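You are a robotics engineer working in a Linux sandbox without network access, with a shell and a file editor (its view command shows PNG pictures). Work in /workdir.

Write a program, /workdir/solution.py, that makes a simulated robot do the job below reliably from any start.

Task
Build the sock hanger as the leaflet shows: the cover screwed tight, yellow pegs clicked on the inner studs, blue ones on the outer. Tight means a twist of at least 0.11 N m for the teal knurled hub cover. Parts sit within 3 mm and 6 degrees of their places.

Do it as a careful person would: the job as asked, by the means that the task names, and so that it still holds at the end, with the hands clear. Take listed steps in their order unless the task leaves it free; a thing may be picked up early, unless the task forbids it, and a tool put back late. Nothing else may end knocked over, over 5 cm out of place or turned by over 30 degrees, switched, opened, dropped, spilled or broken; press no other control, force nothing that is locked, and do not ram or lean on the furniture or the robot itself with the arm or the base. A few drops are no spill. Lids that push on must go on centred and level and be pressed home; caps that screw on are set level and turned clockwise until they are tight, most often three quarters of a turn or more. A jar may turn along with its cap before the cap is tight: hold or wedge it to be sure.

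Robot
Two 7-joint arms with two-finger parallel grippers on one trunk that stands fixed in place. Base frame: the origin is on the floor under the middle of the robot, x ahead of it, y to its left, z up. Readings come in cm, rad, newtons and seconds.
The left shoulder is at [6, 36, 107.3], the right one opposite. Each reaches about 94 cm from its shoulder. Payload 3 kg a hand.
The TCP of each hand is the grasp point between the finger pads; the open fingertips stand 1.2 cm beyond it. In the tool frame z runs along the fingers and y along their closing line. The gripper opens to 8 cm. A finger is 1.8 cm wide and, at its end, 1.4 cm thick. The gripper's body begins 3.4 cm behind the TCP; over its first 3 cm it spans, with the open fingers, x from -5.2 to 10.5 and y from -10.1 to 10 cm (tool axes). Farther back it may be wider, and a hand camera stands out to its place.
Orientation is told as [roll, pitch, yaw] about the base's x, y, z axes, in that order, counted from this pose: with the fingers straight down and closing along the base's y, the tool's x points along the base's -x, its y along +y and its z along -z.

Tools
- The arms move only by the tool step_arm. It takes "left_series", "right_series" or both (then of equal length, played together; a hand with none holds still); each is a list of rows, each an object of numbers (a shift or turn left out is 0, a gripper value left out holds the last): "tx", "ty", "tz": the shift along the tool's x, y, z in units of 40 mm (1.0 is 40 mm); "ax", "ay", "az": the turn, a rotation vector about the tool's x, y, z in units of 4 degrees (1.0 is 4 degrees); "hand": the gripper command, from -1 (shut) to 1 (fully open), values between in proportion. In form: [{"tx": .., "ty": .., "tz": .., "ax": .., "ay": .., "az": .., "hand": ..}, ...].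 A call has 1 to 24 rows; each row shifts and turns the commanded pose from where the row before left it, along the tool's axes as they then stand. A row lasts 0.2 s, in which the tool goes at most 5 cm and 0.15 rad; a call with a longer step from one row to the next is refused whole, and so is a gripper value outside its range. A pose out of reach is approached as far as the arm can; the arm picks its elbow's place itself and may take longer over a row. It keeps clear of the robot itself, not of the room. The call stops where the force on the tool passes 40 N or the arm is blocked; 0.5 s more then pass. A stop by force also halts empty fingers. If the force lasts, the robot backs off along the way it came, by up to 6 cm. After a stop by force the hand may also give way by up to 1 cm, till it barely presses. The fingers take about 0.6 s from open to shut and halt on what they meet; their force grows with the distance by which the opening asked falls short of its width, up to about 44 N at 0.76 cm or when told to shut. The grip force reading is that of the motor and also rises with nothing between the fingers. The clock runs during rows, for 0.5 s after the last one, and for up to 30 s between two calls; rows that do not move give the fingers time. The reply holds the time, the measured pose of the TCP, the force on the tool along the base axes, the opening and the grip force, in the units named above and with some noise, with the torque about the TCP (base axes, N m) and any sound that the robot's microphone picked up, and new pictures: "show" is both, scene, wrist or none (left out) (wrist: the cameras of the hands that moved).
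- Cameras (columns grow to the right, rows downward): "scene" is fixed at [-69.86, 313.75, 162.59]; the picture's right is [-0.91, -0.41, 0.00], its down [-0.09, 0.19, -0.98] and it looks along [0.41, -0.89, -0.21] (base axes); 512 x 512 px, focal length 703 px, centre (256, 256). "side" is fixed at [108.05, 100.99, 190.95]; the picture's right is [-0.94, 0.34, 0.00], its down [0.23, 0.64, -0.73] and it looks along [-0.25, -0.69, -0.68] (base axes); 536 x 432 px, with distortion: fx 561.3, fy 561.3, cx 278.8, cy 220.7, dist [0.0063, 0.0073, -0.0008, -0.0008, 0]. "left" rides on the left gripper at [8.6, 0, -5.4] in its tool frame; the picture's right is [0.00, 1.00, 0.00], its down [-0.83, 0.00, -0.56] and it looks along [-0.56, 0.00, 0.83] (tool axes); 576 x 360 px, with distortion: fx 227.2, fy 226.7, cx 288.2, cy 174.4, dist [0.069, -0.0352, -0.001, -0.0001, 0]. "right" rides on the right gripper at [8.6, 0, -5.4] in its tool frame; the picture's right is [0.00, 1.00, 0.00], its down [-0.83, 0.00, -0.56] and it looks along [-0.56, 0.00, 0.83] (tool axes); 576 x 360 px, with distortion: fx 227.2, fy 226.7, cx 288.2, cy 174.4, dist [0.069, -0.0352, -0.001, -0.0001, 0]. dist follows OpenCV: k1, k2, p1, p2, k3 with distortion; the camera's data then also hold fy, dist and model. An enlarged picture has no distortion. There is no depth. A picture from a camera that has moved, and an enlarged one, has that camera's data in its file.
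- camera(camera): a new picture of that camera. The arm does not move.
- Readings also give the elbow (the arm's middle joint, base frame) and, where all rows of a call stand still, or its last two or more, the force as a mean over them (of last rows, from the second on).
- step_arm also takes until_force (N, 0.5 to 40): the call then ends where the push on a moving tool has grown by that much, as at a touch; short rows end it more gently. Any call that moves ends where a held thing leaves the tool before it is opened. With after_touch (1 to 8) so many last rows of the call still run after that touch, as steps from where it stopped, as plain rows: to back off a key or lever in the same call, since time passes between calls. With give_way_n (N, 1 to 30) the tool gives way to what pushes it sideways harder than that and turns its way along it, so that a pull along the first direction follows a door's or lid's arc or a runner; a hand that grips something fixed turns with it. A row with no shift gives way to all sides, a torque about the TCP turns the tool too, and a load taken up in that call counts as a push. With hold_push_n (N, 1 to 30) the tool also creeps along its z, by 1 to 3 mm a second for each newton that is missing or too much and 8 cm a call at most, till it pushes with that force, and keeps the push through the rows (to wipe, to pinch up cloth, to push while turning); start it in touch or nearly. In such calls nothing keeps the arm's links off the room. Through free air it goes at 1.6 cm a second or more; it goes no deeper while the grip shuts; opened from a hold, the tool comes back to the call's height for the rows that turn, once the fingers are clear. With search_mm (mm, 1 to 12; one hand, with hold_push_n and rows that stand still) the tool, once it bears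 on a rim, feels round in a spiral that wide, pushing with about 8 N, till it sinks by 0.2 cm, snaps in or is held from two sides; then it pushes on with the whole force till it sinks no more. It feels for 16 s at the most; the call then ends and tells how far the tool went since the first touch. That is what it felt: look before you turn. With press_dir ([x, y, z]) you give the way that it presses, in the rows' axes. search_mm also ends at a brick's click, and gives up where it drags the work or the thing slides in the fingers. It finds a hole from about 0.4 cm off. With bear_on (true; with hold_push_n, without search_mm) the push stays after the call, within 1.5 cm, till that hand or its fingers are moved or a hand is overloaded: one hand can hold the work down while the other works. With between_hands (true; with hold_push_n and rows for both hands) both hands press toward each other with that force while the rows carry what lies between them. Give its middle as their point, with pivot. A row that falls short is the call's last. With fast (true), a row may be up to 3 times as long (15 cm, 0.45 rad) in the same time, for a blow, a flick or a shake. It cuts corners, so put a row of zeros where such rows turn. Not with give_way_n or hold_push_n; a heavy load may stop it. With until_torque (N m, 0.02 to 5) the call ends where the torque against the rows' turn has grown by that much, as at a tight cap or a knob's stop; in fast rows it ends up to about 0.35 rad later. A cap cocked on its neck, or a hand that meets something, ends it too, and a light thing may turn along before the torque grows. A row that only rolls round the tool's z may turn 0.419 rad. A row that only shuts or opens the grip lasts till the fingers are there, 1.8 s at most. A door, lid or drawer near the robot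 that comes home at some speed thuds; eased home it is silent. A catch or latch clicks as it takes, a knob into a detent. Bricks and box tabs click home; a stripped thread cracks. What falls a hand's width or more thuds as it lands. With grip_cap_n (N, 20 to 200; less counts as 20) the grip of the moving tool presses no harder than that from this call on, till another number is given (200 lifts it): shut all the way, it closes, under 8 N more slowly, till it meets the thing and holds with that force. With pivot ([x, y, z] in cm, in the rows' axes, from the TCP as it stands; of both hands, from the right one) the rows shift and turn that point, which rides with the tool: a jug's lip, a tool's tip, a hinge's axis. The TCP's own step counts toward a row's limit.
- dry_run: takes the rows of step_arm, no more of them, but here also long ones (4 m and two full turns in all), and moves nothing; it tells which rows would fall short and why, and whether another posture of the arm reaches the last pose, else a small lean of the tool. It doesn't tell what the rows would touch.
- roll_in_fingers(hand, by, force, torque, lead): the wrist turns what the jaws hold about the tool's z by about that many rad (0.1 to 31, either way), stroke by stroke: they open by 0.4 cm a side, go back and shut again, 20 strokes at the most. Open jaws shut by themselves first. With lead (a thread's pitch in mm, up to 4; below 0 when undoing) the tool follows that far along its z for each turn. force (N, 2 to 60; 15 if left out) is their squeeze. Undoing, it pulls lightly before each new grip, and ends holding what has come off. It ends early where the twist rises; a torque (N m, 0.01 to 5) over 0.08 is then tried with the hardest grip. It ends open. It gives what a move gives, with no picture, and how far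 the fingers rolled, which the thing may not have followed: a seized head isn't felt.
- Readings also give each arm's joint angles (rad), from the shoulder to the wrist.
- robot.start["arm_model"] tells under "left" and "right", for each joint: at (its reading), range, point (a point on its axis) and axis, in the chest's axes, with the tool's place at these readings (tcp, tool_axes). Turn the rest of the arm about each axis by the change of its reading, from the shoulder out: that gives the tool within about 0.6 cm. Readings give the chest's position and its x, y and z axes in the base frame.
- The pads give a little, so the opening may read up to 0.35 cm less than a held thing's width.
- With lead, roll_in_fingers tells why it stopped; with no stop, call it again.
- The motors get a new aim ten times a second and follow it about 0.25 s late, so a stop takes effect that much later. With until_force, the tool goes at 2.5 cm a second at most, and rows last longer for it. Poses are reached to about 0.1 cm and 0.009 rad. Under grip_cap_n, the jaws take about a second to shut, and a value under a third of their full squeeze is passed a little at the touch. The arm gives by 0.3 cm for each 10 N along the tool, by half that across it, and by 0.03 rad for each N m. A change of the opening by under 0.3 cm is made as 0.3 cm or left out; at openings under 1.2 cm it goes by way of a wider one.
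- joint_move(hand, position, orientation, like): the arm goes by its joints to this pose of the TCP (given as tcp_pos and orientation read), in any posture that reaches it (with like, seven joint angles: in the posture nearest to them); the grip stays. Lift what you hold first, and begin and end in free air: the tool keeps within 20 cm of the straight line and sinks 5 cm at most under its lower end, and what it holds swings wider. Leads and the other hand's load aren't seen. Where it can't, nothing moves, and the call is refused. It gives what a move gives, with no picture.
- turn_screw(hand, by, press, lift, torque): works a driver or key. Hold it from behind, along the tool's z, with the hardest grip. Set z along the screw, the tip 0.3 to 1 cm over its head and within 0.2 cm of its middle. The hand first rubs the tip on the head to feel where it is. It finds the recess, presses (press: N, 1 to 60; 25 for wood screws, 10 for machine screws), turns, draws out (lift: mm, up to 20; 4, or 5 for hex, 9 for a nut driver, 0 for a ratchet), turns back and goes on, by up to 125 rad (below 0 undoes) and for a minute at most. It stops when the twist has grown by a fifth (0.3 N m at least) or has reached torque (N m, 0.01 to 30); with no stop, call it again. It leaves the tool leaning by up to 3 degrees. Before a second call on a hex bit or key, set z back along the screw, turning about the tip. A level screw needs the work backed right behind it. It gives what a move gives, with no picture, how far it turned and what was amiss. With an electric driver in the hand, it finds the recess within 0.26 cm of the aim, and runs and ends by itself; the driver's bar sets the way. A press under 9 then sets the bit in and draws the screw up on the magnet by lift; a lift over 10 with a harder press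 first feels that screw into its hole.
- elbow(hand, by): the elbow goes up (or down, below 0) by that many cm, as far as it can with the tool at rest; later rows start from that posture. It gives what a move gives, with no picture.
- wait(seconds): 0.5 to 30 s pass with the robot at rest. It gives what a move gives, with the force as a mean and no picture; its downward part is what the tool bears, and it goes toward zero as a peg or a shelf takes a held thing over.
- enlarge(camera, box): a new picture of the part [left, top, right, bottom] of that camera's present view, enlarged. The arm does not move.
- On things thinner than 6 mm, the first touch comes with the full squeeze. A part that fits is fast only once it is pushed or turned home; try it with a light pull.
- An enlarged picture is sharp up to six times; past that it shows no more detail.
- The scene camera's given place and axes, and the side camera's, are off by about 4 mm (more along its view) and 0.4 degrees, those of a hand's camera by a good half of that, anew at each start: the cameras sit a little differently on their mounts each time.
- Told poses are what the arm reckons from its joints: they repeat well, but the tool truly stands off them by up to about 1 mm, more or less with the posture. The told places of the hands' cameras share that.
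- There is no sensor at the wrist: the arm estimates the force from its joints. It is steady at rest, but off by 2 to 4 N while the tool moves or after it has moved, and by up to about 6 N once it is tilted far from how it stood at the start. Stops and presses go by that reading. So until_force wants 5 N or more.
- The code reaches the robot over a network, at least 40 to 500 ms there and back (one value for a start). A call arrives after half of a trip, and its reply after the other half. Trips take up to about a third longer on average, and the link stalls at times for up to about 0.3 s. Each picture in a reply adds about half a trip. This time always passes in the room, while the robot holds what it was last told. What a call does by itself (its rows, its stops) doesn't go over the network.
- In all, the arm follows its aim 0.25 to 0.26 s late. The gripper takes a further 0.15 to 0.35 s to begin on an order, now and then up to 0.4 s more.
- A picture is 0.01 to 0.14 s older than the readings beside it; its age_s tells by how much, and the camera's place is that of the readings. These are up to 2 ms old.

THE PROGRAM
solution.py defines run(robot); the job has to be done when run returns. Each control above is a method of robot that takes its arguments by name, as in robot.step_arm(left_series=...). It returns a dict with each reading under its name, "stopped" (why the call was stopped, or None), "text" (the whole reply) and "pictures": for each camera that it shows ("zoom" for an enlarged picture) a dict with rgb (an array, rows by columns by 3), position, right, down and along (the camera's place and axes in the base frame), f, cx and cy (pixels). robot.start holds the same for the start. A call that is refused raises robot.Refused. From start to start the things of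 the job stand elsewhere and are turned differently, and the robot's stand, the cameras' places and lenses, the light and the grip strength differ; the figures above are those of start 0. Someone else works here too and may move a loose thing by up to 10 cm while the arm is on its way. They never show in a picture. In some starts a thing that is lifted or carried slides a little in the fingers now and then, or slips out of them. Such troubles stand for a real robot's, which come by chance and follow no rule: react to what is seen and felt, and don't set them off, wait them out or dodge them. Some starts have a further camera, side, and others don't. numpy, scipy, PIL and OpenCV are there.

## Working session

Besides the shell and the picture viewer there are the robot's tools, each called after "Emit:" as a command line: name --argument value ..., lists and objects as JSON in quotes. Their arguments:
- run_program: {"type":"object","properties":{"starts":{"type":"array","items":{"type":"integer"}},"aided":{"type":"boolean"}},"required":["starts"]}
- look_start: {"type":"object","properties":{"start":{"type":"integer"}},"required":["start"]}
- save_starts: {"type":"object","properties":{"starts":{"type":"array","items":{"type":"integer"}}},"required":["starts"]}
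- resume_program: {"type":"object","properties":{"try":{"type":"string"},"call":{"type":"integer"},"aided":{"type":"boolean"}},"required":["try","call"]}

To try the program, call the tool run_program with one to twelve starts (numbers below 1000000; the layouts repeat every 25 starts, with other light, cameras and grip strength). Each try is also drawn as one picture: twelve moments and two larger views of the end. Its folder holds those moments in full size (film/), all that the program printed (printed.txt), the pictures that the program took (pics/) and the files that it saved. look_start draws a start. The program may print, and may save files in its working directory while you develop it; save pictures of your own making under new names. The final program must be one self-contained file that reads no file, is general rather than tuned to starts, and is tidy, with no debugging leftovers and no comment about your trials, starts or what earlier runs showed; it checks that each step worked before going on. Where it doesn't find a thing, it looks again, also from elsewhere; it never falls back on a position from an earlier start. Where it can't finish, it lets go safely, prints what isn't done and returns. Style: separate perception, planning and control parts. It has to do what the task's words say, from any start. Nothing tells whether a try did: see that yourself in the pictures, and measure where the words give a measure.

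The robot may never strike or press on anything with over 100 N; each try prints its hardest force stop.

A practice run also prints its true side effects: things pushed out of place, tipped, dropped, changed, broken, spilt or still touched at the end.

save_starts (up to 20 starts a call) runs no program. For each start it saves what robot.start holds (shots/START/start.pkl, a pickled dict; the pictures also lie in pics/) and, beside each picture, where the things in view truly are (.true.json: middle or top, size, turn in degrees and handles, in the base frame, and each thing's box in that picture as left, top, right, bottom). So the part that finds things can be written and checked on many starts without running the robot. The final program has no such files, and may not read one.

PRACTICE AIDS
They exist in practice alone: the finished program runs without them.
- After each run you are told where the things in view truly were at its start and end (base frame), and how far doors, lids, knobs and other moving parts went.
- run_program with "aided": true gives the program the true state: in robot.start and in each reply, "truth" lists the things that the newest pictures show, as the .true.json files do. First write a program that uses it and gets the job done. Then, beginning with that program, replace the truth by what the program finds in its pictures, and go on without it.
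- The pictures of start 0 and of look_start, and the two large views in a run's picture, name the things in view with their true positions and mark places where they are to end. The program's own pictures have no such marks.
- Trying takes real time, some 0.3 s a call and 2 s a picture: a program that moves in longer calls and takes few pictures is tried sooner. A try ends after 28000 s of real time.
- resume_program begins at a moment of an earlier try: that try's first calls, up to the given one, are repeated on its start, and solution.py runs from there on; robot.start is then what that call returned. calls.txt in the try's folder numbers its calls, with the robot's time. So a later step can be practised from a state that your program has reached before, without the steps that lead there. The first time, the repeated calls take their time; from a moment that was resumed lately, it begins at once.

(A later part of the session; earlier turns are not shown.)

```bash
cd /workdir; ls; wc -l src/*.py
```

```text
__pycache__
bak
dev
log.txt
m0.png
m1.png
m2.png
pics
runs
shots
solution.py
src
start0
    17 src/00_head.py
    82 src/10_geometry.py
   131 src/20_shapes_core.py
   145 src/25_parts.py
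    93 src/30_view.py
   127 src/35_fit.py
   358 src/40_survey.py
   142 src/42_bench.py
   470 src/45_plan.py
   191 src/50_control.py
   307 src/55_handling.py
   345 src/60_job.py
  2408 total
```

```bash
cd /workdir; cat src/00_head.py src/10_geometry.py src/20_shapes_core.py src/25_parts.py
```

```text
"""Builds the sock hanger: six arms into the hub, the cover screwed tight, then the pegs.

Units are cm, rad and newtons. Poses are 4 x 4 matrices in the robot's base frame.
"""

import collections
import contextlib
import copy
import functools
import itertools
import math

import cv2
import numpy as np
from scipy.spatial import ConvexHull
from scipy.spatial.transform import Rotation

# ============================================================================
# Geometry
# ============================================================================

UP = np.array([0.0, 0.0, 1.0])


def rotation(vector):
    return cv2.Rodrigues(np.asarray(vector, float))[0]


def rotvec(matrix):
    return Rotation.from_matrix(matrix).as_rotvec()


def frame(position=(0, 0, 0), axes=None):
    """A 4 x 4 pose."""
    pose = np.eye(4)
    pose[:3, 3] = position
    if axes is not None:
        pose[:3, :3] = axes
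    return pose


def flat_frame(x, y, z, yaw):
    return frame((x, y, z), rotation((0, 0, yaw)))


def roll_frame(angle):
    return frame(axes=rotation((angle, 0, 0)))


def twist_frame(twist):
    return frame(twist[:3], rotation(twist[3:]))


def inverse(pose):
    return frame(-pose[:3, :3].T @ pose[:3, 3], pose[:3, :3].T)


def apply(pose, points):
    return np.asarray(points, float) @ pose[:3, :3].T + pose[:3, 3]


def shifted(pose, x=0.0, y=0.0, z=0.0):
    """The pose moved along the base axes."""
    return frame((x, y, z)) @ pose


def yaw_of(pose):
    return math.atan2(pose[1, 0], pose[0, 0])


def wrap(angle, period=2 * math.pi):
    return (angle + period / 2) % period - period / 2


def heading(angle):
    return np.array([math.cos(angle), math.sin(angle)])


def grid(*axes):
    """All combinations of the values, as rows."""
    return np.array(list(itertools.product(*axes)), float)


def gap(a, b):
    """Distance (cm) and angle (rad) between two poses."""
    change = inverse(a) @ b
    return np.linalg.norm(change[:3, 3]), np.linalg.norm(rotvec(change[:3, :3]))


def hull_of(points):
    """The convex outline of points seen from above."""
    return cv2.convexHull(np.ascontiguousarray(np.asarray(points)[:, :2], np.float32))[:, 0]


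def depth_in(outline, point):
    """How far a point lies inside a convex outline (negative outside)."""
    return cv2.pointPolygonTest(outline, (float(point[0]), float(point[1])), True)


# ============================================================================
# Models of the parts and of the gripper
# ============================================================================


class Shape:
    """A rigid part as a union of convex pieces, with the edges that a camera can trace.

    `solids` are traced and hide what lies behind them, `marks` (flat outlines such as the
    mouth of a hole) are only traced, `screens` only hide, `bulk` only takes up room.
    """

    def __init__(self, solids=(), marks=(), screens=(), bulk=()):
        self.pieces = list(solids) + list(screens) + list(bulk)
        self.hulls, corners, ends, normals, owners = [], [], [], [], []
        count = 0
        for points in solids:
            hull = ConvexHull(points)
            for face, beside in enumerate(hull.neighbors):
                for k, other in enumerate(beside):
                    pair = hull.equations[[face, other], :3]
                    if other > face and pair[0] @ pair[1] < 0.9999:
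                        ends.append(np.delete(hull.simplices[face], k) + count)
                        normals.append(pair)
                        owners.append(len(self.hulls))
            self.hulls.append(np.unique(hull.equations.round(6), axis=0))
            corners.append(points)
            count += len(points)
        for points in marks:
            for k in range(len(points)):
                ends.append(np.array([k, (k + 1) % len(points)]) + count)
                normals.append([UP, UP])
                owners.append(-1)
            corners.append(points)
            count += len(points)
        for points in screens:
            self.hulls.append(np.unique(ConvexHull(points).equations.round(6), axis=0))
            corners.append(points)
        self.corners = np.vstack(corners)
        self.ends, self.normals, self.owners = np.array(ends), np.array(normals), np.array(owners)
        if ends:
            self.sharp = ((self.normals[:, 0] * self.normals[:, 1]).sum(1) < 0.8) | (self.owners < 0)

    def skins(self):
        """Points all over each piece."""
        return [cloud([piece]) for piece in self.pieces]

    def cloud(self):
        return np.vstack(self.skins)

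    def hides(self, points, eye, margin=-0.004):
        """Which points (own frame) are hidden from the eye by this shape."""
        hidden = np.zeros(len(points), bool)
        for planes in self.hulls:
            start = points @ planes[:, :3].T + planes[:, 3] - margin
            slope = (planes[:, :3] @ eye + planes[:, 3] - margin) - start
            with np.errstate(divide="ignore", invalid="ignore"):
                cross = -start / slope
            enter = np.where(slope < 0, cross, 0.0).max(1)
            leave = np.where(slope >= 0, cross, 1.0).min(1)
            hidden |= np.maximum(enter, 0.0) < np.minimum(leave, 1.0)
        return hidden

    def trace(self, view, pose, blockers=(), spacing=5.0, everywhere=False):
        """Points on the visible edges: (edge index, fraction along it, own-frame point, tangent)."""
        eye = apply(inverse(pose), view.position)
        a, b = self.corners[self.ends[:, 0]], self.corners[self.ends[:, 1]]
        facing = (self.normals * (eye - a)[:, None]).sum(2) > 0
        edges = np.flatnonzero((facing[:, 0] != facing[:, 1]) | (self.sharp & facing.all(1)))
        length = np.linalg.norm(view.project(apply(pose, a[edges])) - view.project(apply(pose, b[edges])), axis=1)
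        total = np.cumsum(np.minimum(length, 2000.0))
        at = np.arange(spacing / 2, total[-1], spacing)
        which = np.searchsorted(total, at)
        part = ((total[which] - at) / np.minimum(length[which], 2000.0))[:, None]
        edges = edges[which]
        points = a[edges] + part * (b[edges] - a[edges])
        world = apply(pose, points)
        keep = view.covers(world) | everywhere
        edges, part, points, world = edges[keep], part[keep], points[keep], world[keep]
        keep = ~self.hides(points, eye)
        for k, planes in enumerate(self.hulls):
            buried = (points @ planes[:, :3].T + planes[:, 3]).max(1) < 0.005
            keep &= ~buried | (self.owners[edges] == k) | (self.owners[edges] < 0)
        for shape, place in list(blockers) + view.blockers:
            back = inverse(place)
            keep &= ~shape.hides(apply(back, world), apply(back, view.position), margin=0.06)
        tangents = b[edges] - a[edges]
        tangents /= np.linalg.norm(tangents, axis=1, keepdims=True)
        return edges[keep], part[keep], points[keep], tangents[keep]


def box(x0, x1, y0, y1, z0, z1):
    return grid((x0, x1), (y0, y1), (z0, z1))


def ring(radius, z, centre=(0, 0), sides=20):
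    a = np.arange(sides) * 2 * math.pi / sides
    radius *= 2 / (1 + math.cos(math.pi / sides))
    return np.stack([centre[0] + radius * np.cos(a), centre[1] + radius * np.sin(a), np.full(sides, z)], 1)


def lathe(profile, centre=(0, 0), sides=20):
    """A convex body of revolution from (radius, height) pairs."""
    return np.vstack([ring(r, z, centre, sides) for r, z in profile])


def slab(outline, half):
    """An (x, z) outline drawn out to both sides in y."""
    return np.array([(x, y, z) for x, z in outline for y in (-half, half)], float)


def rod(a, b, radius):
    """A level round bar between two points."""
    along = b - a
    bar = lathe([(radius, 0), (radius, np.linalg.norm(along))], sides=12)[:, [2, 0, 1]]
    return apply(flat_frame(*a, math.atan2(along[1], along[0])), bar)


def cloud(pieces, spacing=0.6):
    """Points all over convex pieces."""
    points = []
    for piece in pieces:
        axes = [np.linspace(a, b, 2 + int((b - a) / spacing)) for a, b in zip(piece.min(0), piece.max(0))]
        nodes, planes = grid(*axes), ConvexHull(piece).equations
        depth = (nodes @ planes[:, :3].T + planes[:, 3]).max(1)
        points += [piece, nodes[(depth < 1e-6) & (depth > -0.9 * spacing)]]
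    return np.vstack(points)


# Dimensions of the parts. Each part's origin is at its underside: the hub's and the cover's on
# their axis (the hub's x along the spoke that lies 30 degrees clockwise of the hook), an arm's
# under its hole with x along it, a peg's in its socket with x across its wide side.
SPOKES = 6
HUB_RADIUS, PIN_CIRCLE, PIN_TOP, POST_TOP = 4.97, 3.1, 1.27, 2.8
HOOK_LINE = apply(flat_frame(0, 0, 0.415, math.pi / 6), [(4.9, 0, 0), (8.29, 0, 0)] + [
    (11.2 + 2.38 * math.cos(a), 2.38 * math.sin(a), 0) for a in np.linspace(-2.26, 1.47, 8)])
HOOK_POINTS = np.vstack([np.linspace(a, b, 2 + int(2 * math.dist(a, b)))[1:] for a, b in zip(HOOK_LINE, HOOK_LINE[1:])])
ARM_ROOT, ARM_MIDDLE, ARM_END, ARM_SIDE, STUD_TOP = -0.9, 5.9, 12.7, 1.4, 2.3
STUDS = {"yellow": 5.7, "blue": 11.5}
COVER_RADIUS, COVER_TOP, THREAD_START, THREAD_TURNS = 4.19, 2.1, 2.0, 3
PEG_TOP = 6.4
BOARD_HALF, BOARD_TOP = (9.97, 7.97), 0.8
BOARD_PINS = [np.array([x, y, BOARD_TOP]) for x in (-7.5, -2.5, 2.5, 7.5) for y in (-5.5, 0.0, 5.5)]
STAR_RADIUS = PIN_CIRCLE + ARM_END


def spoke_frame(index):
    """The place of an arm in the hub's frame."""
    return flat_frame(0, 0, 0, index * 2 * math.pi / SPOKES) @ frame((PIN_CIRCLE, 0, 0))


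def seat_frame(kind, spoke, skew=0.0):
    """The place of a part in the hub's frame; `skew` is how far its arm is turned in its channel."""
    if kind == "cover":
        return frame((0, 0, ARM_SIDE))
    return spoke_frame(spoke) @ flat_frame(0, 0, 0, skew) @ frame((STUDS[kind], 0, ARM_SIDE) if kind in STUDS else (0, 0, 0))


def disc_pieces():
    wedge = [(x, y, z) for x, y in ((1.72, 0), (4.585, 1.745), (4.945, 0), (4.585, -1.745)) for z in (0.1, 0.89)]
    return [lathe([(HUB_RADIUS, 0), (HUB_RADIUS, 0.34)], sides=32)] + [
        apply(flat_frame(0, 0, 0, (k + 0.5) * math.pi / 3), wedge) for k in range(SPOKES)]


def post_pieces():
    pin = lathe([(0.36, 0.1), (0.36, 1.19), (0.28, PIN_TOP)], sides=16)
    post = lathe([(0.4, 0.5), (0.4, POST_TOP - 0.11), (0.3, POST_TOP - 0.02)], sides=16)
    return [lathe([(1.19, 0.1), (1.19, 1.26)], sides=24), post] + [apply(spoke_frame(k), pin) for k in range(SPOKES)]


def hook_pieces():
    return [rod(a, b, 0.36) for a, b in zip(HOOK_LINE, HOOK_LINE[1:])]


def arm_pieces():
    pieces = [box(ARM_ROOT, 2.11, -0.7, 0.7, 0.4, ARM_SIDE), box(2.11, ARM_END - 0.03, -0.68, 0.68, 0.08, 1.35)]
    return pieces + [lathe([(0.3, 1.0), (0.3, 2.21), (0.22, 2.29)], (x, 0), 16) for x in STUDS.values()]


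def cover_pieces():
    return [lathe([(COVER_RADIUS, 0), (COVER_RADIUS, 0.27)], sides=40),
            lathe([(1.59, 0.1), (1.59, COVER_TOP - 0.17), (1.45, COVER_TOP - 0.04)], sides=32)]


def peg_pieces():
    jaw = [[(0.74, 1.44), (1.045, 1.44), (0.72, 3.53), (0.257, 3.53)],
           [(0.257, 3.53), (0.72, 3.53), (0.785, 4.9), (0.76, 5.0), (0.305, 5.0), (0.02, 4.55)],
           [(0.305, 5.0), (0.76, 5.0), (0.39, PEG_TOP - 0.02), (0.02, 6.08), (0.02, 5.43)]]
    spring = lathe([(0.41, -0.645), (0.41, 0.645)])[:, [0, 2, 1]] + (0, 0, 3.61)
    pieces = [lathe([(0.65, 0), (0.65, 1.21), (0.24, 1.4)], sides=24), lathe([(0.24, 1.39), (0.24, 3.3)], sides=12), spring]
    return pieces + [slab(outline, 0.59) * (side, 1, 1) for outline in jaw for side in (1, -1)]


HUB = Shape(disc_pieces() + post_pieces(), bulk=hook_pieces())
HUB_OUTLINE = Shape(disc_pieces() + hook_pieces())
ARM = Shape(arm_pieces(), marks=[ring(0.4, ARM_SIDE)])
COVER = Shape(cover_pieces())
PEG = Shape(peg_pieces())
BOARD = Shape([box(-BOARD_HALF[0], BOARD_HALF[0], -BOARD_HALF[1], BOARD_HALF[1], 0, BOARD_TOP)],
              bulk=[lathe([(0.25, 0), (0.25, 0.8)], sides=8) + pin for pin in BOARD_PINS])
SHAPES = {"hub": HUB, "arm": ARM, "cover": COVER, "yellow": PEG, "blue": PEG, "board": BOARD}
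COLOURS = {"hub": "teal", "arm": "pale", "cover": "teal", "yellow": "yellow", "blue": "blue", "board": "wood"}

# The spine of a long part: a frame at its middle with x along it and z up when it lies flat, and its half length.
ARM_SPINE = frame((ARM_MIDDLE, 0, 0.73))
PEG_SPINE = frame((0, 0, PEG_TOP / 2), np.array([[0, 1, 0], [0, 0, 1], [1, 0, 0]]))
SPINES = {"arm": (ARM_SPINE, ARM_END - ARM_MIDDLE), "yellow": (PEG_SPINE, PEG_TOP / 2), "blue": (PEG_SPINE, PEG_TOP / 2)}


class Thing:
    """A part at a place."""

    def __init__(self, kind, pose):
        self.kind, self.shape, self.pose = kind, SHAPES[kind], pose

    @property
    def corners(self):
        return apply(self.pose, self.shape.corners)

    @property
    def outline(self):
        return hull_of(apply(self.pose, np.vstack(self.shape.pieces)))

    @property
    def middle(self):
        return apply(self.pose, (self.shape.corners.min(0) + self.shape.corners.max(0)) / 2)

    @property
    def upright(self):
        return self.pose[2, 2] > 0.997

    @property
    def squared(self):
        """The pose that it takes between level jaws, which roll a lying arm or peg onto its nearest face."""
        if self.upright or self.kind not in SPINES or self.kind in STUDS and abs(self.pose[2, 2]) > 0.7:
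            return self.pose
        own = SPINES[self.kind][0]
        spine = self.pose @ own
        return spine @ roll_frame(-wrap(math.atan2(spine[2, 1], spine[2, 2]), math.pi / 2)) @ inverse(own)

    def distance_to(self, point):
        return -depth_in(self.outline, point)


def placed(things):
    return [(thing.shape, thing.pose) for thing in things]


def footprint(things):
    return np.vstack([apply(thing.pose, thing.shape.cloud) for thing in things])


# The gripper, in its tool frame.
FINGERTIP, FINGER_HALF, FINGER_THICKNESS = 1.2, 0.9, 1.4
CAMERA_HOUSING = box(2.3, 10.5, -2.2, 2.2, -9, -4.1)
WRIST = lathe([(5.2, -22), (5.2, -10)])


def gripper_pieces(opening):
    pieces = [box(-2.3, 2.3, -10.2, 10.2, -10, -3.4), box(-5.2, -2.3, -1.8, 1.8, -8, -3.6)]
    for side in (1, -1):
        inner = opening / 2
        pad = box(-FINGER_HALF, FINGER_HALF, inner, inner + FINGER_THICKNESS, -0.6, FINGERTIP)
        stem = np.vstack([box(-0.95, 0.95, inner + 0.6, inner + 1.45, -0.7, -0.6),
                          box(-1.1, 1.1, inner + 1.0, inner + 2.65, -3.4, -2.2)])
        pieces += [pad * (1, side, 1), stem * (1, side, 1)]
    return pieces


@functools.lru_cache(maxsize=None)
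def gripper_cloud(opening):
    return np.vstack([cloud(gripper_pieces(opening) + [CAMERA_HOUSING], 0.7), cloud([WRIST], 1.0)])
```

```bash
cd /workdir; cat src/30_view.py src/35_fit.py
```

```text
# ============================================================================
# Perception
# ============================================================================

GAMMA = 2.0


def even_tones(light):
    """Light on a scale on which edges in shadow count as much as bright ones."""
    return 22 * np.sqrt(255 * light ** (1 / GAMMA) + 8.0)


class View:
    """One picture with its camera; `mount` corrects the told place and axes of the camera."""

    def __init__(self, picture, mount=np.zeros(6), blockers=()):
        self.rgb = np.ascontiguousarray(picture["rgb"])
        self.told = frame(picture["position"], np.array([picture[k] for k in ("right", "down", "along")]).T)
        self.focal = np.array([picture["f"], picture.get("fy", picture["f"])], float)
        self.centre = np.array([picture["cx"], picture["cy"]], float) - 0.5
        self.dist = np.array(picture["dist"], float) if "dist" in picture else None
        self.size = np.array(self.rgb.shape[1::-1])
        self.blockers = list(blockers)
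        self.light = cv2.GaussianBlur((self.rgb.astype(np.float32) / 255) ** GAMMA, (0, 0), 0.8)
        self.remount(mount)

    def remount(self, mount):
        self.pose = self.told @ twist_frame(mount)
        self.position = self.pose[:3, 3]

    def tints(self):
        """The same picture in pure colours, free of shading and shadows."""
        view, tones = copy.copy(self), self.light ** (1 / GAMMA) + 0.02
        view.light = (1.5 * tones / tones.sum(2, keepdims=True)) ** GAMMA
        return view

    def local(self, points):
        return (points - self.position) @ self.pose[:3, :3]

    def project(self, points):
        local = self.local(np.asarray(points, float))
        depth = np.maximum(local[..., 2], 0.5)
        x, y = local[..., 0] / depth, local[..., 1] / depth
        if self.dist is not None:
            k1, k2, p1, p2, k3 = self.dist
            r2 = np.minimum(x * x + y * y, 2.4)
            gain = 1 + r2 * (k1 + r2 * (k2 + r2 * k3))
            x, y = (x * gain + 2 * p1 * x * y + p2 * (r2 + 2 * x * x),
                    y * gain + p1 * (r2 + 2 * y * y) + 2 * p2 * x * y)
        return np.stack([x, y], -1) * self.focal + self.centre

    def covers(self, points, border=4):
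        pixels = self.project(points)
        return (self.local(points)[..., 2] > 1) & ((pixels > border) & (pixels < self.size - 1 - border)).all(-1)

    def scale(self, point):
        """Pixels per cm at that point."""
        return self.focal[0] / max(self.local(np.asarray(point, float))[2], 1.0)

    def sample(self, pixels, image=None):
        """Colours at an (n, m, 2) array of pixels."""
        pixels = pixels.astype(np.float32)
        return cv2.remap(self.light if image is None else image, pixels[..., 0], pixels[..., 1],
                         cv2.INTER_LINEAR, borderMode=cv2.BORDER_REPLICATE)


def edge_normals(view, pose, points, tangents):
    """Pixels of own-frame points, and the unit vectors across and along their edges."""
    pixels = view.project(apply(pose, points))
    along = view.project(apply(pose, points + 0.01 * tangents)) - pixels
    along /= np.linalg.norm(along, axis=1, keepdims=True) + 1e-9
    return pixels, along[:, ::-1] * (1, -1), along


def find_edges(view, pixels, across, along, reach):
    """For each pixel the offset to the best image edge within reach, and that edge's strength."""
    span = int(math.ceil(reach * 1.5)) + 4
    steps = np.arange(-span, span + 1)
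    line = pixels[:, None] + steps[None, :, None] * across[:, None]
    light = sum(view.sample(line + k * along[:, None]) for k in (-2.5, -1.25, 0, 1.25, 2.5)) / 5
    rows = np.arange(len(pixels))
    strength, slope = (np.linalg.norm(p[:, 2:] - p[:, :-2], axis=2) / 2 for p in (even_tones(light), light))
    middle = strength[:, 2:-2]
    peak = (middle >= strength[:, 1:-3]) & (middle >= strength[:, 3:-1])
    merit = np.where(peak, middle, 0) * np.exp(-(steps[3:-3] / reach) ** 2)
    best = merit.argmax(1) + 2
    found = np.where(merit.max(1) > 0, strength[rows, best], 0.0)
    best += slope[rows[:, None], best[:, None] + (-1, 0, 1)].argmax(1) - 1
    left, middle, right = (slope[rows, best + k] for k in (-1, 0, 1))
    fine = np.clip(0.5 * (left - right) / np.minimum(left - 2 * middle + right, -1e-7), -0.5, 0.5)
    return steps[best + 1] + fine, found


class Fit:
    """A fitted pose; `support` is the share of the part's visible edges that the picture confirms."""

    def __init__(self, pose, support, count):
        self.pose, self.support, self.count = pose, support, count


ON_TABLE = (2.0, 2.0, 0.03, 0.0, 0.0, 0.3)
ROUND = (2.0, 2.0, 0.03, 0.0, 0.0, 0.0)
STAGES = (0.3, 0.2, 0.12, 0.07, 0.04, 0.03)


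def match_edges(shape, pose, view, reach, blockers=()):
    """Own-frame edge points with their pixels, normals, offsets to the image edges and weights."""
    points, tangents = shape.trace(view, pose, blockers, spacing=4.0)[2:]
    if len(points) == 0:
        return None
    pixels, across, along = edge_normals(view, pose, points, tangents)
    reach = max(reach * view.scale(apply(pose, points.mean(0))), 1.6)
    offset, strength = find_edges(view, pixels, across, along, reach)
    return points, pixels, across, offset, np.clip((strength - 1.5) / 6, 0, 1), reach


def robust_step(slopes, offsets, weights, widths, drift, sigma):
    """The parameter step that best explains the offsets, under a Gaussian prior."""
    step = np.zeros(len(sigma))
    for _ in range(5):
        weight = weights / (1 + ((offsets - slopes @ step) / widths) ** 2) ** 2 / (20 + 10 * widths ** 2)
        step = np.linalg.solve(slopes.T @ (slopes * weight[:, None]) + np.diag(sigma ** -2.0),
                               slopes.T @ (weight * offsets) - drift / sigma ** 2)
    return step


def fit_pose(shape, start, views, sigma=ON_TABLE, stages=STAGES, blockers=(), basis=np.eye(4)):
    """Refines a pose on image edges; sigma is the freedom along and about the axes of a basis in the part's frame."""
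    sigma = np.array(sigma, float)
    free = np.flatnonzero(sigma)
    twist = np.zeros(6)

    def moved(change):
        return start @ basis @ twist_frame(change) @ inverse(basis)

    for reach in stages:
        rows = []
        for view in views:
            found = match_edges(shape, moved(twist), view, reach, blockers)
            if found:
                points, pixels, across, offset, weight, width = found
                slopes = [((view.project(apply(moved(twist + 1e-4 * np.eye(6)[k]), points)) - pixels) * across).sum(1)
                          for k in free]
                rows.append((np.array(slopes).T / 1e-4, offset, weight, np.full(len(offset), 0.5 * width)))
        if not rows:
            return Fit(start, 0.0, 0)
        twist[free] += robust_step(*map(np.concatenate, zip(*rows)), twist[free], sigma[free])
    return rate_pose(shape, moved(twist), views, blockers)


def rate_pose(shape, pose, views, blockers=()):
    hits = []
    for view in views:
        found = match_edges(shape, pose, view, 0.12, blockers)
        if found:
            hits.append(found[4] * (np.abs(found[3]) < max(0.4 * found[5], 1.0)))
    hits = np.concatenate(hits) if hits else np.zeros(0)
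    return Fit(pose, float(hits.mean()) if len(hits) else 0.0, len(hits))


def edge_scores(shape, start, view, changes, step, blockers):
    """How well the picture's edges bear out the part at each of some small changes of its pose."""
    points, tangents = shape.trace(view, start, blockers, spacing=6.0)[2:]
    if len(points) < 10:
        return np.zeros(len(changes))
    pick = np.linspace(0, len(points) - 1, min(len(points), 300)).astype(int)
    points, tangents = points[pick], tangents[pick]
    across = edge_normals(view, start, points, tangents)[1].astype(np.float32)
    blur = max(0.5 * step * view.scale(apply(start, points.mean(0))), 0.7)
    image = cv2.GaussianBlur(even_tones(view.light), (0, 0), blur)
    slope_u, slope_v = (cv2.Sobel(image, cv2.CV_32F, a, b) * (blur / 8) for a, b in ((1, 0), (0, 1)))
    scores = []
    for poses in np.array_split(start @ changes, 1 + len(changes) // 500):
        pixels = view.project(points @ poses[:, :3, :3].transpose(0, 2, 1) + poses[:, None, :3, 3])
        du, dv = view.sample(pixels, slope_u), view.sample(pixels, slope_v)
        square = np.linalg.norm(du * across[:, :1] + dv * across[:, 1:], axis=2)
        skew = np.linalg.norm(du * across[:, 1:] - dv * across[:, :1], axis=2)
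        scores.append((np.maximum(square - skew, 0) / (square + 10)).mean(1))
    return np.concatenate(scores)


def search_pose(shape, start, views, spans, step, blockers=(), basis=np.eye(4), lever=5.0):
    """The best pose on a grid round the start; spans are half widths along and about the axes of the basis."""
    twists = grid(*(np.linspace(-span, span, 2 * math.ceil(span * (1 if k < 3 else lever) / step) + 1)
                    for k, span in enumerate(spans)))
    changes = basis @ np.array([twist_frame(twist) for twist in twists]) @ inverse(basis)
    scores = sum(edge_scores(shape, start, view, changes, step, blockers) for view in views)
    return start @ changes[(scores - 1e-6 * np.abs(twists).sum(1)).argmax()]


def fit_mount(shape, poses, views, mount):
    """The camera's error on its mount, and the part's pose, from several views of one resting part."""
    count = len(views)
    sigma = np.array([0.3] * 3 + [0.004] * 3 + [3.0, 3.0, 3.0, 0.5] + [0.03] * (3 * count))
    start = poses[0]
    state = np.concatenate([mount, np.zeros(4 + 3 * count)])

    def arrange(values, k):
        views[k].remount(values[:6])
        return shifted(start @ flat_frame(*values[6:10]), *values[10 + 3 * k:13 + 3 * k])

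    for stage, reach in enumerate((0.06, 0.08, 0.06, 0.04, 0.03, 0.03)):
        rows = []
        for k, view in enumerate(views):
            pose = arrange(state, k)
            points, pixels, across, offset, weight, width = match_edges(shape, pose if stage else poses[k], view, reach)
            target = pixels + offset[:, None] * across
            pixels = view.project(apply(pose, points))
            slopes = []
            for nudge in 1e-4 * np.eye(len(state)):
                nudged = apply(arrange(state + nudge, k), points)
                slopes.append(((view.project(nudged) - pixels) * across).sum(1) / 1e-4)
            rows.append((np.array(slopes).T, ((target - pixels) * across).sum(1), weight,
                         np.full(len(offset), 0.5 * width if stage else 15.0)))
        state += robust_step(*map(np.concatenate, zip(*rows)), state, sigma)
    for view in views:
        view.remount(state[:6])
    return state[:6], start @ flat_frame(*state[6:10])
```

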